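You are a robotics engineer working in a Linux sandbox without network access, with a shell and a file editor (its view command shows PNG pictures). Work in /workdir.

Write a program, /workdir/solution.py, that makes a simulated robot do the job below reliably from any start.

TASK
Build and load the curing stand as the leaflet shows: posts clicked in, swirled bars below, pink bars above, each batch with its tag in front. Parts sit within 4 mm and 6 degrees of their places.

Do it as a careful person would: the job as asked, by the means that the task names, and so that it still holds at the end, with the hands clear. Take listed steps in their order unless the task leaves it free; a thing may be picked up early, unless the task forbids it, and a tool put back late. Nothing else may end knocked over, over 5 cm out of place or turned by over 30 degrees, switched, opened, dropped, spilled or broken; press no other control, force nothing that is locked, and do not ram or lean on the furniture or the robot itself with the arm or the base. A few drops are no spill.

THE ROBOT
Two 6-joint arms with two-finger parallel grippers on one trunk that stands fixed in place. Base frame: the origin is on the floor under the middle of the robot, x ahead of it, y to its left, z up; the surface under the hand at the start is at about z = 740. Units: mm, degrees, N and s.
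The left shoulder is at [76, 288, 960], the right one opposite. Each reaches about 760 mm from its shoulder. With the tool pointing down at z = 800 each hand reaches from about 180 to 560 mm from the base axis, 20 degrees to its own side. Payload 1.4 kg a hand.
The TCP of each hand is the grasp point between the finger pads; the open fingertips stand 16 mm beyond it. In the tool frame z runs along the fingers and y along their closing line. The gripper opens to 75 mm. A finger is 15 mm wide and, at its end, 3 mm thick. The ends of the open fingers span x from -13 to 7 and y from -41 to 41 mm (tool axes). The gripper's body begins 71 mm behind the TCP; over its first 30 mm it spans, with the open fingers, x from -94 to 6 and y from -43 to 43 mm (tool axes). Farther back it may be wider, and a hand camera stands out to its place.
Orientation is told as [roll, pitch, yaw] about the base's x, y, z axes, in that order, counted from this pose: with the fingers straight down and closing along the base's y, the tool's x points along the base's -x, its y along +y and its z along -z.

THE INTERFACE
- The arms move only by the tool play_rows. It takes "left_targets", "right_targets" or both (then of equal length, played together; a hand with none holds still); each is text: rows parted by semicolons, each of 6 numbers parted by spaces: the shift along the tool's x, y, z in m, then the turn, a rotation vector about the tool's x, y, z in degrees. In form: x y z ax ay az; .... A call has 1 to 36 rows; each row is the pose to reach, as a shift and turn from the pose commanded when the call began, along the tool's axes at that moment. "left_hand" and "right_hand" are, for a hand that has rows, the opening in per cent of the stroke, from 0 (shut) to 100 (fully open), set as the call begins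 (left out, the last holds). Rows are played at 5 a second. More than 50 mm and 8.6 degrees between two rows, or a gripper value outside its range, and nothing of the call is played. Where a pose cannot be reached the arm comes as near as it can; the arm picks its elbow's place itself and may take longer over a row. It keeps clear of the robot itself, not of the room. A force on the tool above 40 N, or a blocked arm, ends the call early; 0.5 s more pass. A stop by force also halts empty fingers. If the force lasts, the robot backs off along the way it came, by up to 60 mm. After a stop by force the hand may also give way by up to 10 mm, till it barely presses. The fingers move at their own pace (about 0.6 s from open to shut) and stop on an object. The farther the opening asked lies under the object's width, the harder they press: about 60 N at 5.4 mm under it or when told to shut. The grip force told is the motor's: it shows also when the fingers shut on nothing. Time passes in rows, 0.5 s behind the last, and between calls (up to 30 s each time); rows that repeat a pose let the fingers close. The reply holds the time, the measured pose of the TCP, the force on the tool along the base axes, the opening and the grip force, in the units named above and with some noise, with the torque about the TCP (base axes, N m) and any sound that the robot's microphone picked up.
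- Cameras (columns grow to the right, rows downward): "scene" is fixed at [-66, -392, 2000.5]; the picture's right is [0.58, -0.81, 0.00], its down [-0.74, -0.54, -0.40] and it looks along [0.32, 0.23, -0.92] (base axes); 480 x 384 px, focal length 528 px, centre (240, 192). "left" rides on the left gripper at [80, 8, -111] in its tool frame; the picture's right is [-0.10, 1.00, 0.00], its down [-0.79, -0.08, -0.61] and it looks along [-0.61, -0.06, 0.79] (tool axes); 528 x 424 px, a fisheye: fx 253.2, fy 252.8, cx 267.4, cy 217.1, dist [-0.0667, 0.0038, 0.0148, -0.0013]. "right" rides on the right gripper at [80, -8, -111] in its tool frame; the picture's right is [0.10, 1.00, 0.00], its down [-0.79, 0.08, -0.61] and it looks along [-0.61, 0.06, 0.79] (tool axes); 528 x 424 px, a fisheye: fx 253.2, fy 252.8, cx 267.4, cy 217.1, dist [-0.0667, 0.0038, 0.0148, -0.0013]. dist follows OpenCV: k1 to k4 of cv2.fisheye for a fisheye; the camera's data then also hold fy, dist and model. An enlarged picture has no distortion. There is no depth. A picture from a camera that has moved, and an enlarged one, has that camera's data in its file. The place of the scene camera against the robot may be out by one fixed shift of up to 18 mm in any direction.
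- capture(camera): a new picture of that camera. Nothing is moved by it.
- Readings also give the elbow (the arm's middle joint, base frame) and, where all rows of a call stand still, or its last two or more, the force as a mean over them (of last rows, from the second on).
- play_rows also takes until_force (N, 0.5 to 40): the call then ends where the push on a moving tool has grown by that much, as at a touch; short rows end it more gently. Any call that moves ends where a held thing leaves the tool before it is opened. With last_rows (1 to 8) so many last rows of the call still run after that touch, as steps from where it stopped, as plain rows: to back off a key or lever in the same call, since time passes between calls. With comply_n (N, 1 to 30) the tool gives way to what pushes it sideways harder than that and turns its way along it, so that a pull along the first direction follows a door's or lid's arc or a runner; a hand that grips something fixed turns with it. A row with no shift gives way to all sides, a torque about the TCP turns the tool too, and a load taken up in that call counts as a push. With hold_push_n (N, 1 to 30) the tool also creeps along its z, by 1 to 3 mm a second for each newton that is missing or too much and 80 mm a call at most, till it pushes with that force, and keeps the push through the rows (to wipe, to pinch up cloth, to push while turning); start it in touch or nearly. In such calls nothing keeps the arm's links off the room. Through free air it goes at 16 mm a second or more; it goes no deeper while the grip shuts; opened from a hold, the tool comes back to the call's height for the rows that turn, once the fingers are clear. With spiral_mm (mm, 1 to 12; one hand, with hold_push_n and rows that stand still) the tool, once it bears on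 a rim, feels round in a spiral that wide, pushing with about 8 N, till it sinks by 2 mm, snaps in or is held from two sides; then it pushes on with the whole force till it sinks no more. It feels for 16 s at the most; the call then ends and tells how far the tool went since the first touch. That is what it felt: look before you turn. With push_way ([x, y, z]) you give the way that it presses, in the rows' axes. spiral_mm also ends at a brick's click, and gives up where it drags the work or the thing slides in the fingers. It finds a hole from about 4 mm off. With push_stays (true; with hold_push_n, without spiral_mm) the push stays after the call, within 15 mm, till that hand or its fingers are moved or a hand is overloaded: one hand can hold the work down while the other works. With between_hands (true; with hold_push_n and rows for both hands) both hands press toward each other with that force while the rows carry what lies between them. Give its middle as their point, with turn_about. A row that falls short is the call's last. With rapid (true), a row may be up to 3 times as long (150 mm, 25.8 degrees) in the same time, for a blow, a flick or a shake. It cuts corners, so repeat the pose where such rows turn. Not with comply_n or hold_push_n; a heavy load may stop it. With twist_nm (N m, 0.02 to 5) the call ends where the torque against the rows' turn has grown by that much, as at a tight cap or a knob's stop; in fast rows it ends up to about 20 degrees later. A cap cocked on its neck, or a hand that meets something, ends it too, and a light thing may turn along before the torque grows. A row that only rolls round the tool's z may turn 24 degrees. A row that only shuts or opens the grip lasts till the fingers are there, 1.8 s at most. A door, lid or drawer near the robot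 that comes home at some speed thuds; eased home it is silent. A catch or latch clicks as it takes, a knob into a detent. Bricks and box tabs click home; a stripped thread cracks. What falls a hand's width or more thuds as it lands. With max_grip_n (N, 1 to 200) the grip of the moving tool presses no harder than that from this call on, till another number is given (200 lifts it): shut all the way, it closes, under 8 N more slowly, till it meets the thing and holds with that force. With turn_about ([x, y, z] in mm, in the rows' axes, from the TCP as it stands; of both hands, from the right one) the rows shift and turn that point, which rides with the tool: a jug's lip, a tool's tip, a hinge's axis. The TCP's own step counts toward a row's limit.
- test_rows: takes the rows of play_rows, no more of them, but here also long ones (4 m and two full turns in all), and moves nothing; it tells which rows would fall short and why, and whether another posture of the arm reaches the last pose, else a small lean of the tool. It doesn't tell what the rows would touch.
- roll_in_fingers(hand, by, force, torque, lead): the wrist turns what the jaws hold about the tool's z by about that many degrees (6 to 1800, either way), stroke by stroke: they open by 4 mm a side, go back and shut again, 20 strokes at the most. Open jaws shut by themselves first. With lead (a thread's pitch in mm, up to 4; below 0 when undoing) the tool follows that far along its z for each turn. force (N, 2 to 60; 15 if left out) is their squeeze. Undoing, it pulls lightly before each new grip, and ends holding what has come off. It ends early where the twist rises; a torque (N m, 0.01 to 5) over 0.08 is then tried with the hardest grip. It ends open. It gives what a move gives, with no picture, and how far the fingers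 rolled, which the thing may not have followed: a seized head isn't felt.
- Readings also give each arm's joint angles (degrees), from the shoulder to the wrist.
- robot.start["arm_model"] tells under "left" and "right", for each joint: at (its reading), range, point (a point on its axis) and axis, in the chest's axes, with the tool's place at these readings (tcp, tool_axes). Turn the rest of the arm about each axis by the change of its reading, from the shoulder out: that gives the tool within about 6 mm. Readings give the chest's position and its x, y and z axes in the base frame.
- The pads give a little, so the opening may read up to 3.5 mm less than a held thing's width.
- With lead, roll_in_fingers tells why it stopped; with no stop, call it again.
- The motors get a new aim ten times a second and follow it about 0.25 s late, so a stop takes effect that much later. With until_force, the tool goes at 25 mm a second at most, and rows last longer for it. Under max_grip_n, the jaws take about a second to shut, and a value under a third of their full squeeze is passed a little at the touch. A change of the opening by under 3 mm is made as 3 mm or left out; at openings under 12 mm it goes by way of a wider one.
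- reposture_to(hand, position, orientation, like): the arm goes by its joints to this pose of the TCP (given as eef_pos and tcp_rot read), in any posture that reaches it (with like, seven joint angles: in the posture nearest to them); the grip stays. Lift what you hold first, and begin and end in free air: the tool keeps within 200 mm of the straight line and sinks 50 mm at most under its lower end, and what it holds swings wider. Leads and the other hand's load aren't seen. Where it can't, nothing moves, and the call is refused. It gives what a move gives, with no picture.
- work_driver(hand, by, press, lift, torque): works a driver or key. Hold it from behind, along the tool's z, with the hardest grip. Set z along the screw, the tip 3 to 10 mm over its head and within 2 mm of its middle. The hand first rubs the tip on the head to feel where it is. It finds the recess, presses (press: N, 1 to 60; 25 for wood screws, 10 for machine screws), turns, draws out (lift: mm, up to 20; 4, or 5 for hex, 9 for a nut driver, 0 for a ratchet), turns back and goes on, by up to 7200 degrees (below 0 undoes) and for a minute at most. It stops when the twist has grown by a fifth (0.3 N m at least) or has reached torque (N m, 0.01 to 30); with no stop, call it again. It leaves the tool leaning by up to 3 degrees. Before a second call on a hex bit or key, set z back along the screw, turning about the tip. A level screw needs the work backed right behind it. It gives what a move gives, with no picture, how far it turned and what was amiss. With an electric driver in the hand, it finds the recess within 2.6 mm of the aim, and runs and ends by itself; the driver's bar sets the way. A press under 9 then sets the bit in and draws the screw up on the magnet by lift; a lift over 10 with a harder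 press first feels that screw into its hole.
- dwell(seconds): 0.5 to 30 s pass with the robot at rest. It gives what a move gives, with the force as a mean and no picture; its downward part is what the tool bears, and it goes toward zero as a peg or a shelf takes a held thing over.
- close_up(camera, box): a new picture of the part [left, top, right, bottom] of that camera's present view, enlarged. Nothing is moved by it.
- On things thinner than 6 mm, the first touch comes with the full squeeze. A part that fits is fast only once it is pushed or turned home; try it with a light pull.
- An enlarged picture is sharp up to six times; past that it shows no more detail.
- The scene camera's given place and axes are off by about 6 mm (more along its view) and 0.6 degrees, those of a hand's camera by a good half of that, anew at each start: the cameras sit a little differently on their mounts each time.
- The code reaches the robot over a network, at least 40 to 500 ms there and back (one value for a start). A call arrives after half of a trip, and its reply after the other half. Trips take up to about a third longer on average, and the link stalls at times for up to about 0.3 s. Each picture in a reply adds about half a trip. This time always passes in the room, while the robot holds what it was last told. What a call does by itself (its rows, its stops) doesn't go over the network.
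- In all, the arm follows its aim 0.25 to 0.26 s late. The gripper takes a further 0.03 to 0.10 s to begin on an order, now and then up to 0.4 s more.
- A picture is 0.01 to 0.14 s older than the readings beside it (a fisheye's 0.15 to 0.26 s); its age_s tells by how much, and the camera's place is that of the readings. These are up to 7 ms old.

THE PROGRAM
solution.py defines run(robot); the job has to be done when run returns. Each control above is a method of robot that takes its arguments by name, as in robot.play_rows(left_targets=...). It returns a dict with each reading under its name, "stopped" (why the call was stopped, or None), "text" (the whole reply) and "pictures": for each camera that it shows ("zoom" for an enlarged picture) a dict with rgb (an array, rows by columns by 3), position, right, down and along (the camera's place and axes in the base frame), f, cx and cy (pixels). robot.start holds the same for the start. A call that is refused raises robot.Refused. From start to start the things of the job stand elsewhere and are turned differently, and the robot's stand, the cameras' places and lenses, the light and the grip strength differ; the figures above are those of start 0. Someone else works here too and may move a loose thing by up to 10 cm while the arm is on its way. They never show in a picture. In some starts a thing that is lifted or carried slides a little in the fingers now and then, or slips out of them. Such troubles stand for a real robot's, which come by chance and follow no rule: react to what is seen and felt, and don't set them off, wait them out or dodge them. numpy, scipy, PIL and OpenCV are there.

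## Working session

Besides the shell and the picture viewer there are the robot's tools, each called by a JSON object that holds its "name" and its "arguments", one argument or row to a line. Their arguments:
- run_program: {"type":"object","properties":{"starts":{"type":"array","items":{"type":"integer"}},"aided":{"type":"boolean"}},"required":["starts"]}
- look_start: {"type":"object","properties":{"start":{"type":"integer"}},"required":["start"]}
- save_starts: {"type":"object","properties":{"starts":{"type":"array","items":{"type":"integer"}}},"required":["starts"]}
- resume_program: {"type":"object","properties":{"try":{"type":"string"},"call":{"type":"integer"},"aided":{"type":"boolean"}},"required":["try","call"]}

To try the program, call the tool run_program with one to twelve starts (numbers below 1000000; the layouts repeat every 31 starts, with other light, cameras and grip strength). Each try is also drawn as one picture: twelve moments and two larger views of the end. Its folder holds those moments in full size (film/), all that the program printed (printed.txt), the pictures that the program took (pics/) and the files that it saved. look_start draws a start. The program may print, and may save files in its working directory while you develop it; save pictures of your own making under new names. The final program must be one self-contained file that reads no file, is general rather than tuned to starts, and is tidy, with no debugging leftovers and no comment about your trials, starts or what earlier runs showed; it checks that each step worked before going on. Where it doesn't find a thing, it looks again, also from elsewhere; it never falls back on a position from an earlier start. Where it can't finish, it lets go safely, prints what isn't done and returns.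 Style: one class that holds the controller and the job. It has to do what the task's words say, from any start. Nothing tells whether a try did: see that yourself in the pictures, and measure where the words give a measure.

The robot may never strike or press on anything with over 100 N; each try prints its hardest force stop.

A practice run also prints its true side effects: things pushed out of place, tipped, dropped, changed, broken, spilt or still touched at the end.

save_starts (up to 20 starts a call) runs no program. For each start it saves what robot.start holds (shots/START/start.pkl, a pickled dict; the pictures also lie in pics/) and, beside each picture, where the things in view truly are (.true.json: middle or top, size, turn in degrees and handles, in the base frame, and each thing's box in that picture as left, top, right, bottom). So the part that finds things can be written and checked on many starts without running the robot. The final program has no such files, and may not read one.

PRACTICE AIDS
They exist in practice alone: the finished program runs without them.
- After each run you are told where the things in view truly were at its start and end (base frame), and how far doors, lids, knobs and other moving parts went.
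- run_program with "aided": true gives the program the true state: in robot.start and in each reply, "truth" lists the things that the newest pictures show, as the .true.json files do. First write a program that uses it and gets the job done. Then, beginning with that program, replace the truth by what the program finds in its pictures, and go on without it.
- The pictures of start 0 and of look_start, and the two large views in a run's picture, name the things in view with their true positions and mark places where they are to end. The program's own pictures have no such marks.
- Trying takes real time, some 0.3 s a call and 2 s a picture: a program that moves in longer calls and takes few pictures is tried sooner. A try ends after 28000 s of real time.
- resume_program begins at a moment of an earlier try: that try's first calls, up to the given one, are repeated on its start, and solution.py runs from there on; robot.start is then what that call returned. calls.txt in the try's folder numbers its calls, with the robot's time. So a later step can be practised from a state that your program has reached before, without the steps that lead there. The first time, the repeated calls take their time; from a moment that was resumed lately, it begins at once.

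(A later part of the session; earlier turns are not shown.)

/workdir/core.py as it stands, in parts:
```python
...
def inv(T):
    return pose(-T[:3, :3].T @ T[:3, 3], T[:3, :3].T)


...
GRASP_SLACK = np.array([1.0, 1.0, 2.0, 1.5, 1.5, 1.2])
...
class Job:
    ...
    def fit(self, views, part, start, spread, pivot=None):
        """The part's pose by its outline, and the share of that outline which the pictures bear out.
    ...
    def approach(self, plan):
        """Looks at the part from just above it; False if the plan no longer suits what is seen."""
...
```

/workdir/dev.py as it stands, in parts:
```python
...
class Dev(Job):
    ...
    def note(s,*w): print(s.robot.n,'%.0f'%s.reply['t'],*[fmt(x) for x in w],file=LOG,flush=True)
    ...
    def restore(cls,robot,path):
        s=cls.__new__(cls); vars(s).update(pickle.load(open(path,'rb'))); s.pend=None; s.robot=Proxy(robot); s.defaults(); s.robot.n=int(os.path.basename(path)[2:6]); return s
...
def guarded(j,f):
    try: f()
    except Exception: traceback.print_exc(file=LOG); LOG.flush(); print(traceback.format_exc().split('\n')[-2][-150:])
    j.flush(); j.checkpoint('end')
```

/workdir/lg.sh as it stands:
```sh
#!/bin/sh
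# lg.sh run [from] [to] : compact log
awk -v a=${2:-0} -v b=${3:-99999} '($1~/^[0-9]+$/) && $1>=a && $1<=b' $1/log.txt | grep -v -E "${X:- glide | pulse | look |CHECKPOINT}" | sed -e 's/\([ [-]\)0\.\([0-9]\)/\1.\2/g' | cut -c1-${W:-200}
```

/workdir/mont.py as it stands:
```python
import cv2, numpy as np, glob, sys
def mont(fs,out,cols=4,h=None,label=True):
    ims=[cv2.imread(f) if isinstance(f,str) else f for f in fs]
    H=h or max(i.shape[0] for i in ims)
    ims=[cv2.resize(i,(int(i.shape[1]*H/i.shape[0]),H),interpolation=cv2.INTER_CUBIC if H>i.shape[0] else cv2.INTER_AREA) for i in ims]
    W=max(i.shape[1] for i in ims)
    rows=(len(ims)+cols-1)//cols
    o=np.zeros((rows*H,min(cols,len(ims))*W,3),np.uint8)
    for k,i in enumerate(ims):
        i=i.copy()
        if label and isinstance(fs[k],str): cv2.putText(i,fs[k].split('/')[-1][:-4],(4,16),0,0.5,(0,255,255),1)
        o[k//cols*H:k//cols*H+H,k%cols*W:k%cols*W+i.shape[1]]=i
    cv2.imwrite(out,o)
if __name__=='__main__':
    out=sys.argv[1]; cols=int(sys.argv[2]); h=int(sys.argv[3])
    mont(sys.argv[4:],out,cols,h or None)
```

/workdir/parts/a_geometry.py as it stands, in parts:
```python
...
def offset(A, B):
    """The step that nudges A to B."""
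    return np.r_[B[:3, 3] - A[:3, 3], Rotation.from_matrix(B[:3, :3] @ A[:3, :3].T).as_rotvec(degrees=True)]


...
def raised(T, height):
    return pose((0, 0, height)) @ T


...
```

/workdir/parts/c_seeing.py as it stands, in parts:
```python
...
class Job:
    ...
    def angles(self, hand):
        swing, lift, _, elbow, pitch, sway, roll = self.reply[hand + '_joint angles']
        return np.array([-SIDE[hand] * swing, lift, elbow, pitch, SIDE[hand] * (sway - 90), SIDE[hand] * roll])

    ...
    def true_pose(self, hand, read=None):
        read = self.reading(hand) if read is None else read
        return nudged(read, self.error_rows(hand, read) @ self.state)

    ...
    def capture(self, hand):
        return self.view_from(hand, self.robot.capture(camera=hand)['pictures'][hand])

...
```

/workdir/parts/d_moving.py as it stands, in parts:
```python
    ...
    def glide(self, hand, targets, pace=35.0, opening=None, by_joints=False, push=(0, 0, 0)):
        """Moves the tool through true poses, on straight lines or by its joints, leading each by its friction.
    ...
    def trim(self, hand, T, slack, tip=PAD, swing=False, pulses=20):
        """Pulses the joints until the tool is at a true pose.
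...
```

{"name": "run_program", "arguments": {
  "starts": [41,42,43,44,45,46,47,48,49,50,79,16]
}}

```text
start 41: the program ran to its end; ended at 222 s after 88 calls; force stops 0; side effects: none; picture: runs/045_start41/film.png
truly, at the start (base frame, mm): bottom slatted shelf middle [409.0, -64.0, 748.0], turned -91.0 degrees; green-ended shelf middle [257.0, -63.0, 748.0], turned -90.0 degrees; swirled soap bar middle [215.0, 218.0, 770.0], turned -94.0 degrees; swirled soap bar middle [272.0, 199.0, 770.0], turned -86.0 degrees; swirled soap bar middle [322.0, 215.0, 770.0], turned -94.0 degrees; swirled soap bar middle [398.0, 168.0, 770.0], turned -97.0 degrees; swirled soap bar middle [454.0, 184.0, 770.0], turned -86.0 degrees; swirled soap bar middle [522.0, 218.0, 770.0], turned -103.0 degrees; batch tag middle [527.0, 63.0, 764.0], turned -87.0 degrees; rose clay soap bar middle [204.0, -304.0, 770.0], turned -80.0 degrees; rose clay soap bar middle [282.0, -354.0, 770.0], turned -93.0 degrees; rose clay soap bar middle [335.0, -329.0, 770.0], turned -93.0 degrees; rose clay soap bar middle [399.0, -309.0, 770.0], turned -98.0 degrees; rose clay soap bar middle [462.0, -358.0, 770.0], turned -93.0 degrees; rose clay soap bar middle [568.0, -310.0, 770.0], turned -91.0 degrees; batch tag middle [541.0, -207.0, 764.0], turned -87.0 degrees
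truly, at the end (base frame, mm): bottom slatted shelf middle [409.0, -64.0, 748.0], turned -91.0 degrees; green-ended shelf middle [257.0, -63.0, 748.0], turned -90.0 degrees; swirled soap bar middle [414.0, -185.0, 778.0], turned 179.0 degrees; swirled soap bar middle [269.0, 200.0, 754.0], turned -92.0 degrees; swirled soap bar middle [324.0, 215.0, 770.0], turned -92.0 degrees; swirled soap bar middle [398.0, 168.0, 770.0], turned -97.0 degrees; swirled soap bar middle [454.0, 184.0, 770.0], turned -86.0 degrees; swirled soap bar middle [522.0, 218.0, 770.0], turned -103.0 degrees; batch tag middle [527.0, 63.0, 764.0], turned -87.0 degrees; rose clay soap bar middle [204.0, -304.0, 770.0], turned -80.0 degrees; rose clay soap bar middle [282.0, -354.0, 770.0], turned -93.0 degrees; rose clay soap bar middle [335.0, -329.0, 770.0], turned -93.0 degrees; rose clay soap bar middle [399.0, -309.0, 770.0], turned -98.0 degrees; rose clay soap bar middle [462.0, -358.0, 770.0], turned -93.0 degrees; rose clay soap bar middle [568.0, -310.0, 770.0], turned -91.0 degrees; batch tag middle [541.0, -207.0, 764.0], turned -87.0 degrees
Stopped because a swirled bar was not found. Not in place: swirled bar (5), swirl tag (1), post (4), green shelf (1), pink bar (6), rose tag (1).

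start 42: the program ran to its end; ended at 1671 s after 874 calls; force stops 0; side effects: none; picture: runs/045_start42/film.png
truly, at the start (base frame, mm): bottom slatted shelf middle [414.0, 30.0, 748.0], turned -90.0 degrees; green-ended shelf middle [242.0, 31.0, 748.0], turned -88.0 degrees; swirled soap bar middle [189.0, 266.0, 770.0], turned -85.0 degrees; swirled soap bar middle [243.0, 294.0, 770.0], turned -96.0 degrees; swirled soap bar middle [303.0, 302.0, 770.0], turned -97.0 degrees; swirled soap bar middle [382.0, 265.0, 770.0], turned -85.0 degrees; swirled soap bar middle [455.0, 264.0, 770.0], turned -83.0 degrees; swirled soap bar middle [542.0, 291.0, 770.0], turned -87.0 degrees; batch tag middle [544.0, 158.0, 764.0], turned -95.0 degrees; rose clay soap bar middle [196.0, -242.0, 770.0], turned -87.0 degrees; rose clay soap bar middle [260.0, -211.0, 770.0], turned -81.0 degrees; rose clay soap bar middle [332.0, -244.0, 770.0], turned -104.0 degrees; rose clay soap bar middle [399.0, -247.0, 770.0], turned -88.0 degrees; rose clay soap bar middle [458.0, -231.0, 770.0], turned -95.0 degrees; rose clay soap bar middle [535.0, -220.0, 770.0], turned -107.0 degrees; batch tag middle [522.0, -111.0, 764.0], turned -95.0 degrees
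truly, at the end (base frame, mm): bottom slatted shelf middle [415.0, 30.0, 748.0], turned -90.0 degrees; green-ended shelf middle [415.0, 30.0, 851.0], turned -90.0 degrees; swirled soap bar middle [424.0, 149.0, 778.0], turned 180.0 degrees; swirled soap bar middle [422.0, -90.0, 778.0], turned 0.0 degrees; swirled soap bar middle [421.0, -42.0, 778.0], turned -180.0 degrees; swirled soap bar middle [422.0, 4.0, 778.0], turned 0.0 degrees; swirled soap bar middle [425.0, 54.0, 778.0], turned 0.0 degrees; swirled soap bar middle [422.0, 102.0, 778.0], turned 0.0 degrees; batch tag middle [358.0, 31.0, 763.0], turned -89.0 degrees; rose clay soap bar middle [423.0, -90.0, 880.0], turned 180.0 degrees; rose clay soap bar middle [423.0, 150.0, 880.0], turned 0.0 degrees; rose clay soap bar middle [423.0, 56.0, 880.0], turned -180.0 degrees; rose clay soap bar middle [426.0, 7.0, 880.0], turned -180.0 degrees; rose clay soap bar middle [424.0, 103.0, 880.0], turned -179.0 degrees; rose clay soap bar middle [423.0, -41.0, 880.0], turned -179.0 degrees; batch tag middle [358.0, 29.0, 865.0], turned -90.0 degrees
The stand is built and loaded.

start 43: the program ran to its end; ended at 1299 s after 667 calls; force stops 0; side effects: none; picture: runs/045_start43/film.png
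truly, at the start (base frame, mm): bottom slatted shelf middle [415.0, -70.0, 748.0], turned -90.0 degrees; green-ended shelf middle [231.0, -86.0, 748.0], turned -89.0 degrees; swirled soap bar middle [197.0, 203.0, 770.0], turned -102.0 degrees; swirled soap bar middle [260.0, 157.0, 770.0], turned -96.0 degrees; swirled soap bar middle [314.0, 165.0, 770.0], turned -83.0 degrees; swirled soap bar middle [401.0, 187.0, 770.0], turned -84.0 degrees; swirled soap bar middle [461.0, 170.0, 770.0], turned -91.0 degrees; swirled soap bar middle [522.0, 160.0, 770.0], turned -93.0 degrees; batch tag middle [517.0, 49.0, 764.0], turned -87.0 degrees; rose clay soap bar middle [216.0, -347.0, 770.0], turned -78.0 degrees; rose clay soap bar middle [281.0, -337.0, 770.0], turned -91.0 degrees; rose clay soap bar middle [336.0, -303.0, 770.0], turned -87.0 degrees; rose clay soap bar middle [398.0, -306.0, 770.0], turned -96.0 degrees; rose clay soap bar middle [453.0, -355.0, 770.0], turned -87.0 degrees; rose clay soap bar middle [542.0, -352.0, 770.0], turned -64.0 degrees; batch tag middle [531.0, -221.0, 764.0], turned -87.0 degrees
truly, at the end (base frame, mm): bottom slatted shelf middle [414.0, -70.0, 748.0], turned -90.0 degrees; green-ended shelf middle [415.0, -71.0, 851.0], turned -90.0 degrees; swirled soap bar middle [423.0, 50.0, 778.0], turned 0.0 degrees; swirled soap bar middle [422.0, -190.0, 778.0], turned -180.0 degrees; swirled soap bar middle [423.0, -143.0, 778.0], turned 180.0 degrees; swirled soap bar middle [422.0, -94.0, 778.0], turned 0.0 degrees; swirled soap bar middle [422.0, -45.0, 778.0], turned 0.0 degrees; swirled soap bar middle [423.0, 2.0, 778.0], turned 0.0 degrees; batch tag middle [356.0, -69.0, 763.0], turned -90.0 degrees; rose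 clay soap bar middle [423.0, 49.0, 880.0], turned 0.0 degrees; rose clay soap bar middle [423.0, 3.0, 880.0], turned 0.0 degrees; rose clay soap bar middle [423.0, -46.0, 880.0], turned 0.0 degrees; rose clay soap bar middle [423.0, -95.0, 880.0], turned 0.0 degrees; rose clay soap bar middle [422.0, -141.0, 880.0], turned 0.0 degrees; rose clay soap bar middle [420.0, -190.0, 880.0], turned 0.0 degrees; batch tag middle [356.0, -70.0, 865.0], turned -90.0 degrees
The stand is built and loaded.

start 44: the program ran to its end; ended at 1343 s after 767 calls; force stops 0; side effects: none; picture: runs/045_start44/film.png
truly, at the start (base frame, mm): bottom slatted shelf middle [425.0, 80.0, 748.0], turned -88.0 degrees; green-ended shelf middle [257.0, 89.0, 748.0], turned -87.0 degrees; swirled soap bar middle [204.0, 344.0, 770.0], turned -87.0 degrees; swirled soap bar middle [269.0, 360.0, 770.0], turned -94.0 degrees; swirled soap bar middle [317.0, 329.0, 770.0], turned -88.0 degrees; swirled soap bar middle [391.0, 328.0, 770.0], turned -79.0 degrees; swirled soap bar middle [462.0, 345.0, 770.0], turned -95.0 degrees; swirled soap bar middle [534.0, 353.0, 770.0], turned -71.0 degrees; batch tag middle [539.0, 208.0, 764.0], turned -90.0 degrees; rose clay soap bar middle [198.0, -191.0, 770.0], turned -103.0 degrees; rose clay soap bar middle [260.0, -202.0, 770.0], turned -83.0 degrees; rose clay soap bar middle [324.0, -192.0, 770.0], turned -107.0 degrees; rose clay soap bar middle [388.0, -199.0, 770.0], turned -96.0 degrees; rose clay soap bar middle [444.0, -180.0, 770.0], turned -78.0 degrees; rose clay soap bar middle [528.0, -159.0, 770.0], turned -88.0 degrees; batch tag middle [539.0, -62.0, 764.0], turned -90.0 degrees
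truly, at the end (base frame, mm): bottom slatted shelf middle [426.0, 80.0, 748.0], turned -88.0 degrees; green-ended shelf middle [426.0, 80.0, 851.0], turned -88.0 degrees; swirled soap bar middle [436.0, 8.0, 778.0], turned -178.0 degrees; swirled soap bar middle [439.0, -41.0, 778.0], turned -178.0 degrees; swirled soap bar middle [433.0, 56.0, 778.0], turned 2.0 degrees; swirled soap bar middle [434.0, 105.0, 778.0], turned 2.0 degrees; swirled soap bar middle [430.0, 153.0, 778.0], turned -178.0 degrees; swirled soap bar middle [428.0, 200.0, 778.0], turned 2.0 degrees; batch tag middle [369.0, 78.0, 763.0], turned -87.0 degrees; rose clay soap bar middle [439.0, -40.0, 880.0], turned 3.0 degrees; rose clay soap bar middle [430.0, 200.0, 880.0], turned 2.0 degrees; rose clay soap bar middle [433.0, 152.0, 880.0], turned 2.0 degrees; rose clay soap bar middle [435.0, 58.0, 880.0], turned -178.0 degrees; rose clay soap bar middle [434.0, 105.0, 880.0], turned -178.0 degrees; rose clay soap bar middle [437.0, 7.0, 880.0], turned -178.0 degrees; batch tag middle [369.0, 77.0, 865.0], turned -88.0 degrees
The stand is built and loaded.

start 45: the program ran to its end; ended at 1179 s after 598 calls; force stops 0; side effects: none; picture: runs/045_start45/film.png
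truly, at the start (base frame, mm): bottom slatted shelf middle [416.0, 87.0, 748.0], turned -88.0 degrees; green-ended shelf middle [244.0, 87.0, 748.0], turned -86.0 degrees; swirled soap bar middle [192.0, 326.0, 770.0], turned -73.0 degrees; swirled soap bar middle [276.0, 326.0, 770.0], turned -97.0 degrees; swirled soap bar middle [339.0, 369.0, 770.0], turned -85.0 degrees; swirled soap bar middle [405.0, 330.0, 770.0], turned -91.0 degrees; swirled soap bar middle [450.0, 331.0, 770.0], turned -89.0 degrees; swirled soap bar middle [563.0, 356.0, 770.0], turned -79.0 degrees; batch tag middle [550.0, 218.0, 764.0], turned -92.0 degrees; rose clay soap bar middle [200.0, -209.0, 770.0], turned -97.0 degrees; rose clay soap bar middle [257.0, -175.0, 770.0], turned -102.0 degrees; rose clay soap bar middle [326.0, -174.0, 770.0], turned -77.0 degrees; rose clay soap bar middle [390.0, -196.0, 770.0], turned -99.0 degrees; rose clay soap bar middle [459.0, -191.0, 770.0], turned -93.0 degrees; rose clay soap bar middle [580.0, -174.0, 770.0], turned -125.0 degrees; batch tag middle [541.0, -52.0, 764.0], turned -92.0 degrees
truly, at the end (base frame, mm): bottom slatted shelf middle [416.0, 87.0, 748.0], turned -88.0 degrees; green-ended shelf middle [416.0, 87.0, 851.0], turned -87.0 degrees; swirled soap bar middle [418.0, 208.0, 778.0], turned -178.0 degrees; swirled soap bar middle [430.0, -34.0, 778.0], turned -178.0 degrees; swirled soap bar middle [427.0, 16.0, 778.0], turned 2.0 degrees; swirled soap bar middle [426.0, 64.0, 778.0], turned 3.0 degrees; swirled soap bar middle [422.0, 112.0, 778.0], turned 2.0 degrees; swirled soap bar middle [421.0, 158.0, 778.0], turned 2.0 degrees; batch tag middle [359.0, 86.0, 763.0], turned -88.0 degrees; rose clay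 soap bar middle [423.0, 111.0, 880.0], turned 3.0 degrees; rose clay soap bar middle [418.0, 207.0, 880.0], turned 3.0 degrees; rose clay soap bar middle [421.0, 160.0, 880.0], turned 3.0 degrees; rose clay soap bar middle [426.0, 64.0, 880.0], turned -177.0 degrees; rose clay soap bar middle [429.0, 17.0, 880.0], turned -177.0 degrees; rose clay soap bar middle [430.0, -31.0, 880.0], turned -177.0 degrees; batch tag middle [359.0, 85.0, 865.0], turned -88.0 degrees
The stand is built and loaded.

start 46: the program ran to its end; ended at 1637 s after 980 calls; force stops 0; side effects: none; picture: runs/045_start46/film.png
truly, at the start (base frame, mm): bottom slatted shelf middle [465.0, -70.0, 748.0], turned -90.0 degrees; green-ended shelf middle [290.0, -80.0, 748.0], turned -87.0 degrees; swirled soap bar middle [250.0, 159.0, 770.0], turned -80.0 degrees; swirled soap bar middle [324.0, 173.0, 770.0], turned -91.0 degrees; swirled soap bar middle [384.0, 195.0, 770.0], turned -71.0 degrees; swirled soap bar middle [448.0, 178.0, 770.0], turned -90.0 degrees; swirled soap bar middle [496.0, 163.0, 770.0], turned -87.0 degrees; swirled soap bar middle [582.0, 179.0, 770.0], turned -99.0 degrees; batch tag middle [598.0, 72.0, 764.0], turned -95.0 degrees; rose clay soap bar middle [245.0, -365.0, 770.0], turned -76.0 degrees; rose clay soap bar middle [317.0, -366.0, 770.0], turned -93.0 degrees; rose clay soap bar middle [389.0, -329.0, 770.0], turned -91.0 degrees; rose clay soap bar middle [437.0, -311.0, 770.0], turned -89.0 degrees; rose clay soap bar middle [506.0, -363.0, 770.0], turned -102.0 degrees; rose clay soap bar middle [598.0, -344.0, 770.0], turned -87.0 degrees; batch tag middle [576.0, -198.0, 764.0], turned -95.0 degrees
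truly, at the end (base frame, mm): bottom slatted shelf middle [464.0, -70.0, 748.0], turned -90.0 degrees; green-ended shelf middle [464.0, -70.0, 851.0], turned -90.0 degrees; swirled soap bar middle [471.0, -190.0, 778.0], turned 180.0 degrees; swirled soap bar middle [474.0, -142.0, 778.0], turned 180.0 degrees; swirled soap bar middle [471.0, -94.0, 778.0], turned 180.0 degrees; swirled soap bar middle [472.0, -46.0, 778.0], turned 0.0 degrees; swirled soap bar middle [472.0, 2.0, 778.0], turned 0.0 degrees; swirled soap bar middle [471.0, 50.0, 778.0], turned 0.0 degrees; batch tag middle [405.0, -69.0, 763.0], turned -90.0 degrees; rose clay soap bar middle [473.0, 50.0, 880.0], turned 0.0 degrees; rose clay soap bar middle [472.0, 2.0, 880.0], turned 0.0 degrees; rose clay soap bar middle [472.0, -46.0, 880.0], turned -180.0 degrees; rose clay soap bar middle [471.0, -95.0, 880.0], turned 0.0 degrees; rose clay soap bar middle [472.0, -144.0, 880.0], turned 180.0 degrees; rose clay soap bar middle [472.0, -190.0, 880.0], turned 0.0 degrees; batch tag middle [407.0, -70.0, 865.0], turned -91.0 degrees
The stand is built and loaded.

start 47: the program ran to its end; ended at 1267 s after 652 calls; force stops 0; side effects: none; picture: runs/045_start47/film.png
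truly, at the start (base frame, mm): bottom slatted shelf middle [414.0, 80.0, 748.0], turned -90.0 degrees; green-ended shelf middle [246.0, 69.0, 748.0], turned -91.0 degrees; swirled soap bar middle [206.0, 312.0, 770.0], turned -80.0 degrees; swirled soap bar middle [280.0, 351.0, 770.0], turned -96.0 degrees; swirled soap bar middle [335.0, 351.0, 770.0], turned -93.0 degrees; swirled soap bar middle [384.0, 310.0, 770.0], turned -91.0 degrees; swirled soap bar middle [443.0, 351.0, 770.0], turned -105.0 degrees; swirled soap bar middle [505.0, 355.0, 770.0], turned -102.0 degrees; batch tag middle [526.0, 224.0, 764.0], turned -91.0 degrees; rose clay soap bar middle [203.0, -174.0, 770.0], turned -67.0 degrees; rose clay soap bar middle [270.0, -168.0, 770.0], turned -92.0 degrees; rose clay soap bar middle [332.0, -181.0, 770.0], turned -80.0 degrees; rose clay soap bar middle [390.0, -170.0, 770.0], turned -88.0 degrees; rose clay soap bar middle [449.0, -157.0, 770.0], turned -70.0 degrees; rose clay soap bar middle [522.0, -190.0, 770.0], turned -105.0 degrees; batch tag middle [520.0, -46.0, 764.0], turned -91.0 degrees
truly, at the end (base frame, mm): bottom slatted shelf middle [416.0, 77.0, 748.0], turned -91.0 degrees; green-ended shelf middle [416.0, 77.0, 851.0], turned -90.0 degrees; swirled soap bar middle [421.0, -41.0, 778.0], turned 179.0 degrees; swirled soap bar middle [424.0, 6.0, 778.0], turned 180.0 degrees; swirled soap bar middle [424.0, 53.0, 778.0], turned 0.0 degrees; swirled soap bar middle [424.0, 101.0, 778.0], turned -1.0 degrees; swirled soap bar middle [423.0, 150.0, 778.0], turned 179.0 degrees; swirled soap bar middle [424.0, 197.0, 778.0], turned 179.0 degrees; batch tag middle [359.0, 79.0, 763.0], turned -90.0 degrees; rose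 clay soap bar middle [423.0, -42.0, 880.0], turned -180.0 degrees; rose clay soap bar middle [425.0, 197.0, 880.0], turned 0.0 degrees; rose clay soap bar middle [426.0, 149.0, 880.0], turned 0.0 degrees; rose clay soap bar middle [425.0, 101.0, 880.0], turned 180.0 degrees; rose clay soap bar middle [425.0, 53.0, 880.0], turned 180.0 degrees; rose clay soap bar middle [424.0, 4.0, 880.0], turned 179.0 degrees; batch tag middle [358.0, 77.0, 865.0], turned -90.0 degrees
The stand is built and loaded.

start 48: the program ran to its end; ended at 104 s after 39 calls; force stops 0; side effects: none; picture: runs/045_start48/film.png
truly, at the start (base frame, mm): bottom slatted shelf middle [456.0, 21.0, 748.0], turned -87.0 degrees; green-ended shelf middle [279.0, 32.0, 748.0], turned -85.0 degrees; swirled soap bar middle [192.0, 290.0, 770.0], turned -79.0 degrees; swirled soap bar middle [274.0, 278.0, 770.0], turned -81.0 degrees; swirled soap bar middle [332.0, 288.0, 770.0], turned -94.0 degrees; swirled soap bar middle [392.0, 292.0, 770.0], turned -72.0 degrees; swirled soap bar middle [465.0, 287.0, 770.0], turned -90.0 degrees; swirled soap bar middle [555.0, 287.0, 770.0], turned -122.0 degrees; batch tag middle [575.0, 169.0, 764.0], turned -90.0 degrees; rose clay soap bar middle [188.0, -266.0, 770.0], turned -100.0 degrees; rose clay soap bar middle [277.0, -246.0, 770.0], turned -99.0 degrees; rose clay soap bar middle [340.0, -243.0, 770.0], turned -90.0 degrees; rose clay soap bar middle [397.0, -244.0, 770.0], turned -82.0 degrees; rose clay soap bar middle [454.0, -227.0, 770.0], turned -93.0 degrees; rose clay soap bar middle [538.0, -254.0, 770.0], turned -69.0 degrees; batch tag middle [573.0, -101.0, 764.0], turned -90.0 degrees
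truly, at the end (base frame, mm): bottom slatted shelf middle [456.0, 21.0, 748.0], turned -87.0 degrees; green-ended shelf middle [279.0, 32.0, 748.0], turned -85.0 degrees; swirled soap bar middle [192.0, 290.0, 770.0], turned -79.0 degrees; swirled soap bar middle [274.0, 278.0, 770.0], turned -81.0 degrees; swirled soap bar middle [332.0, 288.0, 770.0], turned -94.0 degrees; swirled soap bar middle [392.0, 292.0, 770.0], turned -72.0 degrees; swirled soap bar middle [465.0, 287.0, 770.0], turned -90.0 degrees; swirled soap bar middle [555.0, 287.0, 770.0], turned -122.0 degrees; batch tag middle [575.0, 169.0, 764.0], turned -90.0 degrees; rose clay soap bar middle [188.0, -266.0, 770.0], turned -100.0 degrees; rose clay soap bar middle [277.0, -246.0, 770.0], turned -99.0 degrees; rose clay soap bar middle [340.0, -243.0, 770.0], turned -90.0 degrees; rose clay soap bar middle [397.0, -244.0, 770.0], turned -82.0 degrees; rose clay soap bar middle [454.0, -227.0, 770.0], turned -93.0 degrees; rose clay soap bar middle [538.0, -254.0, 770.0], turned -69.0 degrees; batch tag middle [573.0, -101.0, 764.0], turned -90.0 degrees
Stopped because a pink bar was not found. Not in place: swirled bar (6), swirl tag (1), post (4), green shelf (1), pink bar (6), rose tag (1).

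start 49: the program ran to its end; ended at 1165 s after 635 calls; force stops 0; side effects: none; picture: runs/045_start49/film.png
truly, at the start (base frame, mm): bottom slatted shelf middle [417.0, -61.0, 748.0], turned -89.0 degrees; green-ended shelf middle [251.0, -86.0, 748.0], turned -91.0 degrees; swirled soap bar middle [197.0, 154.0, 770.0], turned -92.0 degrees; swirled soap bar middle [264.0, 172.0, 770.0], turned -70.0 degrees; swirled soap bar middle [329.0, 197.0, 770.0], turned -88.0 degrees; swirled soap bar middle [402.0, 201.0, 770.0], turned -95.0 degrees; swirled soap bar middle [458.0, 196.0, 770.0], turned -94.0 degrees; swirled soap bar middle [518.0, 173.0, 770.0], turned -87.0 degrees; batch tag middle [526.0, 55.0, 764.0], turned -90.0 degrees; rose clay soap bar middle [204.0, -344.0, 770.0], turned -98.0 degrees; rose clay soap bar middle [258.0, -338.0, 770.0], turned -95.0 degrees; rose clay soap bar middle [327.0, -364.0, 770.0], turned -82.0 degrees; rose clay soap bar middle [394.0, -304.0, 770.0], turned -76.0 degrees; rose clay soap bar middle [456.0, -327.0, 770.0], turned -87.0 degrees; rose clay soap bar middle [526.0, -338.0, 770.0], turned -110.0 degrees; batch tag middle [527.0, -215.0, 764.0], turned -90.0 degrees
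truly, at the end (base frame, mm): bottom slatted shelf middle [417.0, -61.0, 748.0], turned -89.0 degrees; green-ended shelf middle [418.0, -61.0, 851.0], turned -89.0 degrees; swirled soap bar middle [423.0, 59.0, 778.0], turned 2.0 degrees; swirled soap bar middle [428.0, -182.0, 778.0], turned -179.0 degrees; swirled soap bar middle [427.0, -132.0, 778.0], turned -179.0 degrees; swirled soap bar middle [427.0, -87.0, 778.0], turned 1.0 degrees; swirled soap bar middle [425.0, -37.0, 778.0], turned 1.0 degrees; swirled soap bar middle [423.0, 9.0, 778.0], turned 1.0 degrees; batch tag middle [361.0, -62.0, 763.0], turned -88.0 degrees; rose clay soap bar middle [429.0, -181.0, 880.0], turned -179.0 degrees; rose clay soap bar middle [424.0, 61.0, 880.0], turned 1.0 degrees; rose clay soap bar middle [425.0, 12.0, 880.0], turned 2.0 degrees; rose clay soap bar middle [425.0, -37.0, 880.0], turned 1.0 degrees; rose clay soap bar middle [427.0, -85.0, 880.0], turned -178.0 degrees; rose clay soap bar middle [428.0, -133.0, 880.0], turned -179.0 degrees; batch tag middle [362.0, -63.0, 865.0], turned -89.0 degrees
The stand is built and loaded.

start 50: the program ran to its end; ended at 1353 s after 700 calls; force stops 0; side effects: none; picture: runs/045_start50/film.png
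truly, at the start (base frame, mm): bottom slatted shelf middle [465.0, -56.0, 748.0], turned -87.0 degrees; green-ended shelf middle [287.0, -65.0, 748.0], turned -90.0 degrees; swirled soap bar middle [249.0, 203.0, 770.0], turned -75.0 degrees; swirled soap bar middle [314.0, 196.0, 770.0], turned -75.0 degrees; swirled soap bar middle [391.0, 192.0, 770.0], turned -85.0 degrees; swirled soap bar middle [452.0, 177.0, 770.0], turned -94.0 degrees; swirled soap bar middle [500.0, 191.0, 770.0], turned -90.0 degrees; swirled soap bar middle [602.0, 206.0, 770.0], turned -68.0 degrees; batch tag middle [586.0, 66.0, 764.0], turned -90.0 degrees; rose clay soap bar middle [324.0, -418.0, 770.0], turned -89.0 degrees; rose clay soap bar middle [319.0, -313.0, 770.0], turned -92.0 degrees; rose clay soap bar middle [379.0, -302.0, 770.0], turned -77.0 degrees; rose clay soap bar middle [448.0, -329.0, 770.0], turned -86.0 degrees; rose clay soap bar middle [508.0, -334.0, 770.0], turned -80.0 degrees; rose clay soap bar middle [575.0, -347.0, 770.0], turned -106.0 degrees; batch tag middle [585.0, -204.0, 764.0], turned -90.0 degrees
truly, at the end (base frame, mm): bottom slatted shelf middle [465.0, -56.0, 748.0], turned -87.0 degrees; green-ended shelf middle [466.0, -56.0, 851.0], turned -87.0 degrees; swirled soap bar middle [477.0, -177.0, 778.0], turned -178.0 degrees; swirled soap bar middle [476.0, -129.0, 778.0], turned -178.0 degrees; swirled soap bar middle [476.0, -78.0, 778.0], turned 3.0 degrees; swirled soap bar middle [474.0, -32.0, 778.0], turned 3.0 degrees; swirled soap bar middle [471.0, 16.0, 778.0], turned 2.0 degrees; swirled soap bar middle [469.0, 65.0, 778.0], turned 3.0 degrees; batch tag middle [407.0, -58.0, 763.0], turned -87.0 degrees; rose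 clay soap bar middle [469.0, 64.0, 880.0], turned 3.0 degrees; rose clay soap bar middle [470.0, 16.0, 880.0], turned 3.0 degrees; rose clay soap bar middle [473.0, -31.0, 880.0], turned 3.0 degrees; rose clay soap bar middle [474.0, -79.0, 880.0], turned -177.0 degrees; rose clay soap bar middle [477.0, -126.0, 880.0], turned 3.0 degrees; rose clay soap bar middle [479.0, -175.0, 880.0], turned -177.0 degrees; batch tag middle [408.0, -58.0, 865.0], turned -87.0 degrees
The stand is built and loaded.

start 79: the program ran to its end; ended at 1505 s after 739 calls; force stops 0; side effects: none; picture: runs/045_start79/film.png
truly, at the start (base frame, mm): bottom slatted shelf middle [456.0, 21.0, 748.0], turned -87.0 degrees; green-ended shelf middle [279.0, 32.0, 748.0], turned -85.0 degrees; swirled soap bar middle [192.0, 290.0, 770.0], turned -79.0 degrees; swirled soap bar middle [274.0, 278.0, 770.0], turned -81.0 degrees; swirled soap bar middle [332.0, 288.0, 770.0], turned -94.0 degrees; swirled soap bar middle [392.0, 292.0, 770.0], turned -72.0 degrees; swirled soap bar middle [465.0, 287.0, 770.0], turned -90.0 degrees; swirled soap bar middle [555.0, 287.0, 770.0], turned -122.0 degrees; batch tag middle [575.0, 169.0, 764.0], turned -90.0 degrees; rose clay soap bar middle [188.0, -266.0, 770.0], turned -100.0 degrees; rose clay soap bar middle [277.0, -246.0, 770.0], turned -99.0 degrees; rose clay soap bar middle [340.0, -243.0, 770.0], turned -90.0 degrees; rose clay soap bar middle [397.0, -244.0, 770.0], turned -82.0 degrees; rose clay soap bar middle [454.0, -227.0, 770.0], turned -93.0 degrees; rose clay soap bar middle [538.0, -254.0, 770.0], turned -69.0 degrees; corner post middle [574.0, 109.0, 805.0], turned 90.0 degrees
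truly, at the end (base frame, mm): bottom slatted shelf middle [456.0, 21.0, 748.0], turned -87.0 degrees; green-ended shelf middle [457.0, 20.0, 851.0], turned -87.0 degrees; swirled soap bar middle [456.0, 142.0, 778.0], turned 3.0 degrees; swirled soap bar middle [472.0, -98.0, 778.0], turned 4.0 degrees; swirled soap bar middle [469.0, -51.0, 778.0], turned -177.0 degrees; swirled soap bar middle [467.0, -3.0, 778.0], turned 3.0 degrees; swirled soap bar middle [461.0, 45.0, 778.0], turned 3.0 degrees; swirled soap bar middle [459.0, 93.0, 778.0], turned -177.0 degrees; batch tag middle [400.0, 18.0, 763.0], turned -86.0 degrees; rose clay soap bar middle [188.0, -266.0, 770.0], turned -100.0 degrees; rose clay soap bar middle [457.0, 141.0, 880.0], turned 3.0 degrees; rose clay soap bar middle [461.0, 93.0, 880.0], turned -176.0 degrees; rose clay soap bar middle [463.0, 44.0, 880.0], turned -176.0 degrees; rose clay soap bar middle [466.0, -3.0, 880.0], turned -176.0 degrees; rose clay soap bar middle [471.0, -51.0, 880.0], turned 3.0 degrees; batch tag middle [376.0, -348.0, 758.0], turned -178.0 degrees
Stopped because no arm reaches. Not in place: pink bar (1), rose tag (1).

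start 16: the program ran to its end; ended at 1401 s after 688 calls; force stops 0; side effects: none; picture: runs/045_start16/film.png
truly, at the start (base frame, mm): bottom slatted shelf middle [414.0, 80.0, 748.0], turned -90.0 degrees; green-ended shelf middle [246.0, 69.0, 748.0], turned -91.0 degrees; swirled soap bar middle [206.0, 312.0, 770.0], turned -80.0 degrees; swirled soap bar middle [280.0, 351.0, 770.0], turned -96.0 degrees; swirled soap bar middle [335.0, 351.0, 770.0], turned -93.0 degrees; swirled soap bar middle [384.0, 310.0, 770.0], turned -91.0 degrees; swirled soap bar middle [443.0, 351.0, 770.0], turned -105.0 degrees; swirled soap bar middle [505.0, 355.0, 770.0], turned -102.0 degrees; batch tag middle [526.0, 224.0, 764.0], turned -91.0 degrees; rose clay soap bar middle [203.0, -174.0, 770.0], turned -67.0 degrees; rose clay soap bar middle [270.0, -168.0, 770.0], turned -92.0 degrees; rose clay soap bar middle [332.0, -181.0, 770.0], turned -80.0 degrees; rose clay soap bar middle [390.0, -170.0, 770.0], turned -88.0 degrees; rose clay soap bar middle [449.0, -157.0, 770.0], turned -70.0 degrees; rose clay soap bar middle [522.0, -190.0, 770.0], turned -105.0 degrees; batch tag middle [520.0, -46.0, 764.0], turned -91.0 degrees
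truly, at the end (base frame, mm): bottom slatted shelf middle [415.0, 80.0, 748.0], turned -90.0 degrees; green-ended shelf middle [415.0, 79.0, 851.0], turned -90.0 degrees; swirled soap bar middle [420.0, -39.0, 778.0], turned 180.0 degrees; swirled soap bar middle [423.0, 7.0, 778.0], turned 180.0 degrees; swirled soap bar middle [422.0, 57.0, 778.0], turned 0.0 degrees; swirled soap bar middle [423.0, 104.0, 778.0], turned -1.0 degrees; swirled soap bar middle [423.0, 152.0, 778.0], turned 180.0 degrees; swirled soap bar middle [423.0, 199.0, 778.0], turned 179.0 degrees; batch tag middle [358.0, 80.0, 763.0], turned -90.0 degrees; rose clay soap bar middle [423.0, -40.0, 880.0], turned -180.0 degrees; rose clay soap bar middle [423.0, 199.0, 880.0], turned 0.0 degrees; rose clay soap bar middle [424.0, 151.0, 880.0], turned 0.0 degrees; rose clay soap bar middle [423.0, 104.0, 880.0], turned -179.0 degrees; rose clay soap bar middle [425.0, 56.0, 880.0], turned -180.0 degrees; rose clay soap bar middle [423.0, 8.0, 880.0], turned -180.0 degrees; batch tag middle [357.0, 79.0, 865.0], turned -90.0 degrees
The stand is built and loaded.
```

```bash
cd /workdir; X="pulse|CHECK" sh lg.sh runs/045_start41 40 66 | cut -c1-180; echo; sh lg.sh runs/045_start48; echo; for s in 42 43 44 45 46 47 49 50 79 16; do echo "== $s"; grep -E "TROUBLE|BLOCKED|STOP stopped|STOP the|SHORT|drawn" runs/045_start$s/log.txt | cut -c1-150; done
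```

```text
40 101 trim right 4.7x* 2.5z* 1.3y .7y [-.44 .25 .57 .47 -.19 -.13] st [.29 -.15 .17 .17 -.12 .07]
41 101 look right [407.3 -183.2 807.7] jump [.52 -.40 -.33 -.02 -.09 -.08] b0.99 g1.00 r1.00
41 101 grip swirled bar [-.05 .04 .02 .00 .01 .08] .96
41 101 miss [-.27 -.14 -.21 -.46 .27 .14]
43 103 grip swirled bar [-.00 .15 -.00 -.03 .00 -.04] .97
43 103 in [-.46 .55 -4.4 .16 .50 -.07] seen [.04 -.02 -4.2 .23 .40 -.18] [-1.40 .80 1.70]
44 105 glide right [-.43 -.74 .81 -.03 .33 -.03] q [18.7 26.3 117.7 16.0 -5.6 -18.3] [.08 .03 .20 -.55 -.10 -.05] [.00 1.00 1.00 -1.00 -1.00 1.00]
44 105 down [-.50 -.73 -1.19 -.03 .33 -.03] [.00 .20 3.6]
45 105 grip swirled bar [-.08 .02 .02 .08 .04 .02] .96
45 105 seen [-.12 -.57 -.81 .19 .28 -.07]
47 111 glide right [1.19 .03 -1.59 .14 -.25 -.06] q [18.7 20.8 113.9 25.8 -5.4 -18.3] [.06 -.19 -.26 .66 -.10 .01] [.00 -1.00 -1.00 1.00 .00 .00]
48 111 look right [403.6 -184.9 833.2] jump [-.65 -.66 -.82 -.11 .02 -.10] b1.00 g1.00 r1.00
48 111 result swirled bar [-1.74 -.78 -.35 -.19 -.92 -.25] .96
48 111 plan swirled bar 7 right turn 180 0 tilt 20.00 lean 0 at [.00 .00 13.0] open 38 spare 8 [5.0 4.3] J3 49.39
49 118 glide right [.36 -1.63 -2.16 -.30 -.09 .04] q [65.9 59.1 49.4 52.3 10.6 26.1] [.01 .07 -.61 .26 .24 -.16] [1.00 1.00 1.00 -1.00 1.00 1.00]
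50 118 look right [266.1 187.4 825.6] jump [2.92 -2.48 -1.66 -.19 .04 -.31] b1.00 g1.00
50 118 follow swirled bar 7 [.64 .45 -.18 .27 .09 .20] .97
50 118 follow swirled bar 12 [.03 1.94 .12 -.05 .09 .17] .94
52 121 trim right 2.6y* 1.4y .9y [-.88 -1.39 -1.05 -.57 -.12 .08] st [.26 -.09 .11 -.03 -.17 .07]
53 124 glide right [6.9 -4.3 -2.16 -.58 -.63 -.86] q [66.3 61.2 54.4 45.1 10.6 26.3] [.62 -.17 -.21 -.05 .87 -.10] [.00 1.00 1.00 -1.00 .00 .00]
55 126 trim right 6.1x* 1.2x .8x [-.80 -.54 -.99 -.46 -.51 .39] st [.17 -.09 .14 -.07 -.15 .04]
55 126 at grasp [-.76 -.58 -.92 -.46 -.51 .41]
56 129 closed .00 38.70
58 134 glide right [.42 -1.19 -1.55 -.09 .29 -.17] q [66.2 58.8 49.6 51.9 10.9 26.2] [.09 .01 -.37 .09 -.19 .04] [-1.00 -1.00 -1.00 1.00 1.00 -1.00]
58 134 TROUBLE the fingers have no good hold of the swirled bar
59 137 glide right [.22 .56 -.03 .14 -.16 .16] q [66.0 58.4 40.7 61.5 11.1 26.2] [-.07 -.01 -.06 .14 .02 -.14] [.00 1.00 -1.00 1.00 .00 .00]
60 142 glide right [1.65 -1.24 -2.40 -.52 .14 .06] q [67.4 41.4 61.1 56.6 1.60 .58] [.19 -.55 .47 -.45 -.00 -.22] [1.00 -1.00 1.00 -1.00 -1.00 -1.00]
61 142 look right [240.1 147.3 915.6] jump [-3.5 1.04 -2.35 -.37 .20 .26] b1.00 g1.00 r1.00
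62 148 glide right [-1.65 -1.09 -.32 .13 .13 -.04] q [62.6 46.1 50.0 76.3 9.1 49.8] [-.01 .62 -1.26 .56 -.19 .07] [-1.00 1.00 -1.00 1.00 1.00 1.00]
63 148 look right [271.5 102.4 927.7] jump [-.21 .94 .47 .22 -.28 -.04] b1.00 g1.00
64 154 glide right [.56 -.72 -2.12 -.58 -.04 -.03] q [59.4 51.5 42.6 64.8 4.3 7.8] [.02 -.68 .93 -.68 .32 -.05] [-1.00 -1.00 1.00 -1.00 -1.00 -1.00]
65 154 look right [310.9 147.4 918.9] jump [-1.64 .56 .61 -.13 .12 .35] b1.00 g1.00 r1.00
65 154 refound swirled bar .61 [.55 .84 .43 1.19 -1.62 .85]
66 163 glide right [.75 -2.14 -.38 -.14 -.10 -.08] q [76.1 21.2 97.3 30.6 -3.0 -7.5] [.11 .31 -.39 .09 .08 -.08] [1.00 1.00 1.00 -1.00 -1.00 -1.00]

12 30 bar swirled bar .95 [458.3 279.5] -90.62
12 30 bar swirled bar .95 [384.7 284.6] -72.29
12 30 bar swirled bar .92 [548.4 278.9] 57.67
12 30 bar swirled bar .89 [267.3 271.0] -81.44
12 30 bar swirled bar .87 [184.9 283.0] -79.53
12 30 bar swirled bar .86 [324.8 281.3] -94.13
25 67 bar pink bar .93 [171.0 -267.5] 78.98
31 79 bar pink bar .96 [380.6 -248.6] -83.21
31 79 bar pink bar .87 [260.1 -249.3] 80.46
31 79 bar pink bar .87 [323.9 -246.8] -91.19
37 93 GIVEUP a pink bar was not found

== 42
165 357 SHORT 9 ["an: row 4 (row 4: the arm would meet the robot's body; short by 13.0 mm and 0.0 degrees)"]
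166 358 SHORT 5 ["an: row 1 (row 1: the arm would meet the robot's body; short by 29.0 mm and 1.0 degrees)"]
167 359 SHORT 4 ["an: row 1 (row 1: the arm would meet the robot's body; short by 33.0 mm and 1.0 degrees)"]
168 360 SHORT 3 ["an: row 1 (row 1: the arm would meet the robot's body; short by 36.0 mm and 1.0 degrees)"]
169 361 SHORT 2 ["an: row 1 (row 1: the arm would meet the robot's body; short by 35.0 mm and 1.0 degrees)"]
207 429 drawn 30 27.70
209 434 TROUBLE the fingers have no good hold of the swirled bar
677 1270 SHORT 2 ["an: row 1 (row 1: the arm can't take that pose from this posture; short by 0.0 mm and 3.0 degrees)"]
680 1277 SHORT 36 ["an: row 1 (row 1: the arm can't take that pose from this posture; short by 39.0 mm and 3.0 degrees)"]
763 1466 drawn 30 27.70
765 1471 TROUBLE the fingers have no good hold of the pink bar
== 43
== 44
== 45
== 46
== 47
== 49
== 50
109 238 SHORT 2 ["n: row 1 (row 1: the arm can't take that pose from this posture; short by 0.0 mm and 4.0 degrees)"]
112 243 SHORT 33 ["n: row 1 (row 1: the arm can't take that pose from this posture; short by 3.0 mm and 0.0 degrees)"]
451 852 STOP stopped in row 5 (right hand): the arm was blocked; the commanded pose is now the measured one ['heard: snap'] 14.50
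== 79
249 480 drawn 30 27.90
251 485 TROUBLE the fingers have no good hold of the swirled bar
445 880 STOP stopped in row 5 (right hand): the arm was blocked; the commanded pose is now the measured one ['heard: snap'] 14.60
527 1049 STOP stopped in row 5 (right hand): the arm was blocked; the commanded pose is now the measured one ['heard: snap'] 14.60
721 1453 SHORT 10 ["n: row 5 (row 5: the arm would meet the robot's body; short by 15.0 mm and 0.0 degrees)"]
722 1454 SHORT 5 ["n: row 1 (row 1: the arm would meet the robot's body; short by 26.0 mm and 1.0 degrees)"]
723 1455 SHORT 4 ["n: row 1 (row 1: the arm would meet the robot's body; short by 29.0 mm and 1.0 degrees)"]
724 1456 SHORT 3 ["n: row 1 (row 1: the arm would meet the robot's body; short by 30.0 mm and 1.0 degrees)"]
725 1457 SHORT 2 ["n: row 1 (row 1: the arm would meet the robot's body; short by 31.0 mm and 1.0 degrees)"]
726 1457 TROUBLE no arm reaches
727 1462 SHORT 17 ["n: row 1 (row 1: the arm would meet the robot's body; short by 10.0 mm and 1.0 degrees)"]
729 1466 TROUBLE no arm reaches
731 1472 TROUBLE no arm reaches
732 1472 TROUBLE no arm reaches
733 1472 TROUBLE no arm reaches
734 1472 TROUBLE no arm reaches
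735 1472 TROUBLE no arm reaches
736 1472 TROUBLE no arm reaches
== 16
```

```bash
cd /workdir && ls runs/045_start41/ck*; cat > solution.py <<'E'
import sys; sys.path.insert(0,'/workdir')
from dev import *
def run(robot):
    j=Dev.restore(robot,'/workdir/runs/045_start41/ck0048_swirled_bar.pkl')
    def go():
        plan=j.task; h=plan.hand; b=plan.part
        def tr():
            v=j.capture(h); t=[x for x in j.robot.truth if 'swirled' in x['name']]
            x=min(t,key=lambda x:np.linalg.norm(np.array(x['centre'])-b.T[:3,3]))
            T,s=j.fit([v],b,b.T,[3,3,2,2,2,2])
            j.note('TRUTH',x['centre'],x['tilt'],'fit',offset(b.T,T),s,'tool in bar',offset(np.eye(4),inv(b.T@plan.taking)@j.true_pose(h)),j.reply[h+'_wrist_force'],j.angles(h))
        j.approach(plan); tr()
        pick=b.T@plan.taking
        j.trim(h,raised(pick,42),1.5*GRASP_SLACK); tr()
        for z in (32,24,12,0):
            j.glide(h,[raised(pick,z)],15); tr()
    guarded(j,go)
E
```

```text
runs/045_start41/ck0023_swirled_bar.pkl
runs/045_start41/ck0048_swirled_bar.pkl
runs/045_start41/ck0058_trouble.pkl
runs/045_start41/ck0088_end.pkl
```

{"name": "resume_program", "arguments": {
  "try": "045_start41",
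  "call": 48,
  "aided": true
}}

```text
start 41: the program ran to its end; ended at 127 s after 13 calls; force stops 0; side effects: none; picture: runs/046_start41/film.png
truly, at the start (base frame, mm): bottom slatted shelf middle [409.0, -64.0, 748.0], turned -91.0 degrees; green-ended shelf middle [257.0, -63.0, 748.0], turned -90.0 degrees; swirled soap bar middle [215.0, 218.0, 770.0], turned -94.0 degrees; swirled soap bar middle [272.0, 199.0, 770.0], turned -86.0 degrees; swirled soap bar middle [322.0, 215.0, 770.0], turned -94.0 degrees; swirled soap bar middle [398.0, 168.0, 770.0], turned -97.0 degrees; swirled soap bar middle [454.0, 184.0, 770.0], turned -86.0 degrees; swirled soap bar middle [522.0, 218.0, 770.0], turned -103.0 degrees; batch tag middle [527.0, 63.0, 764.0], turned -87.0 degrees; rose clay soap bar middle [204.0, -304.0, 770.0], turned -80.0 degrees; rose clay soap bar middle [282.0, -354.0, 770.0], turned -93.0 degrees; rose clay soap bar middle [335.0, -329.0, 770.0], turned -93.0 degrees; rose clay soap bar middle [399.0, -309.0, 770.0], turned -98.0 degrees; rose clay soap bar middle [462.0, -358.0, 770.0], turned -93.0 degrees; rose clay soap bar middle [568.0, -310.0, 770.0], turned -91.0 degrees; batch tag middle [541.0, -207.0, 764.0], turned -87.0 degrees
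truly, at the end (base frame, mm): bottom slatted shelf middle [409.0, -64.0, 748.0], turned -91.0 degrees; green-ended shelf middle [257.0, -63.0, 748.0], turned -90.0 degrees; swirled soap bar middle [414.0, -185.0, 778.0], turned 179.0 degrees; swirled soap bar middle [272.0, 199.0, 770.0], turned -86.0 degrees; swirled soap bar middle [322.0, 215.0, 770.0], turned -94.0 degrees; swirled soap bar middle [398.0, 168.0, 770.0], turned -97.0 degrees; swirled soap bar middle [454.0, 184.0, 770.0], turned -86.0 degrees; swirled soap bar middle [522.0, 218.0, 770.0], turned -103.0 degrees; batch tag middle [527.0, 63.0, 764.0], turned -87.0 degrees; rose clay soap bar middle [204.0, -304.0, 770.0], turned -80.0 degrees; rose clay soap bar middle [282.0, -354.0, 770.0], turned -93.0 degrees; rose clay soap bar middle [335.0, -329.0, 770.0], turned -93.0 degrees; rose clay soap bar middle [399.0, -309.0, 770.0], turned -98.0 degrees; rose clay soap bar middle [462.0, -358.0, 770.0], turned -93.0 degrees; rose clay soap bar middle [568.0, -310.0, 770.0], turned -91.0 degrees; batch tag middle [541.0, -207.0, 764.0], turned -87.0 degrees
```

```bash
cd /workdir && X="pulse|CHECK" W=260 sh lg.sh runs/046_start41; python3 mont.py v/m.jpg 3 500 runs/046_start41/o00*.jpg
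```

```text
49 117 glide right [.26 -2.03 -3.5 -.41 -.01 .08] q [65.9 59.1 49.4 52.3 10.6 26.1] [.11 -.13 -.51 .16 .04 -.16] [1.00 1.00 1.00 -1.00 1.00 1.00]
50 117 look right [265.7 187.0 824.6] jump [2.61 -2.44 -1.38 -.20 .04 -.29] b1.00 g1.00
50 117 follow swirled bar 7 [.63 .45 .00 .29 .07 .20] .98
50 117 follow swirled bar 12 [.10 1.98 .14 -.06 .10 .11] .96
51 117 TRUTH [272.0 199.0 770.0] 90 fit [-.58 .13 -.51 .59 .72 -.09] 1.00 tool in bar [-8.8 -2.14 -36.5 .09 .90 .35] [2.50 1.80 3.5] [65.8 59.2 49.9 52.1 10.6 26.3]
52 119 trim right 2.9y* .8z [-.01 1.09 -2.56 .11 -.04 .10] st [.25 -.05 .22 .07 -.10 .07]
53 119 TRUTH [272.0 199.0 770.0] 90 fit [2.38 -.78 .18 .60 .73 -.30] .99 tool in bar [-14.7 .07 -36.5 -.00 -.09 -.10] [.60 3.0 -.80] [66.2 59.1 49.7 51.4 10.9 26.3]
54 121 glide right [-1.54 -2.59 -1.87 -.64 .20 .11] q [66.2 59.2 51.1 49.9 10.9 26.3] [-.04 .02 -.39 -.27 .09 -.05] [.00 1.00 1.00 -1.00 .00 .00]
55 121 TRUTH [272.0 199.0 770.0] 90 fit [2.36 -.69 -.89 .57 1.03 -.32] .96 tool in bar [-8.2 1.77 -29.2 -.26 .63 -.02] [1.30 5.1 5.8] [66.2 59.2 51.5 50.2 10.8 26.3]
56 123 glide right [.06 -2.41 5.1 -.53 -.24 -.18] q [66.2 59.6 52.2 48.5 10.9 26.3] [-.04 .42 .55 -1.43 .49 .05] [.00 1.00 1.00 -1.00 .00 -1.00]
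57 123 TRUTH [274.0 200.0 771.0] 86 fit [3.6 -.60 -1.20 .53 2.13 -.51] .95 tool in bar [-8.1 .08 -28.3 .27 .52 .08] [3.4 5.2 8.4] [66.2 59.2 51.6 49.9 10.4 26.2]
58 125 glide right [.32 -.93 .73 -.29 .08 -.06] q [66.2 60.3 53.5 46.4 10.9 26.3] [.06 -.08 .42 -.64 .09 -.05] [.00 1.00 1.00 -1.00 1.00 .00]
59 125 TRUTH [272.0 199.0 770.0] 90 fit [-.32 -.17 -.90 .60 .73 -.06] .97 tool in bar [-3.6 -.24 -12.3 -.06 .28 .09] [.00 -.60 2.90] [66.1 60.4 53.1 47.0 10.8 26.3]
60 127 glide right [-.03 -1.95 .20 -.32 .00 -.10] q [66.2 61.1 54.7 44.3 10.9 26.3] [.06 .14 -.33 -.15 .09 .06] [.00 1.00 1.00 -1.00 .00 .00]
61 127 TRUTH [272.0 199.0 770.0] 90 fit [.02 -1.38 .13 .94 .63 -.34] .87 tool in bar [1.72 .15 -.97 .02 .31 .10] [.30 .50 2.10] [66.1 61.0 55.0 44.5 10.8 26.2]
```

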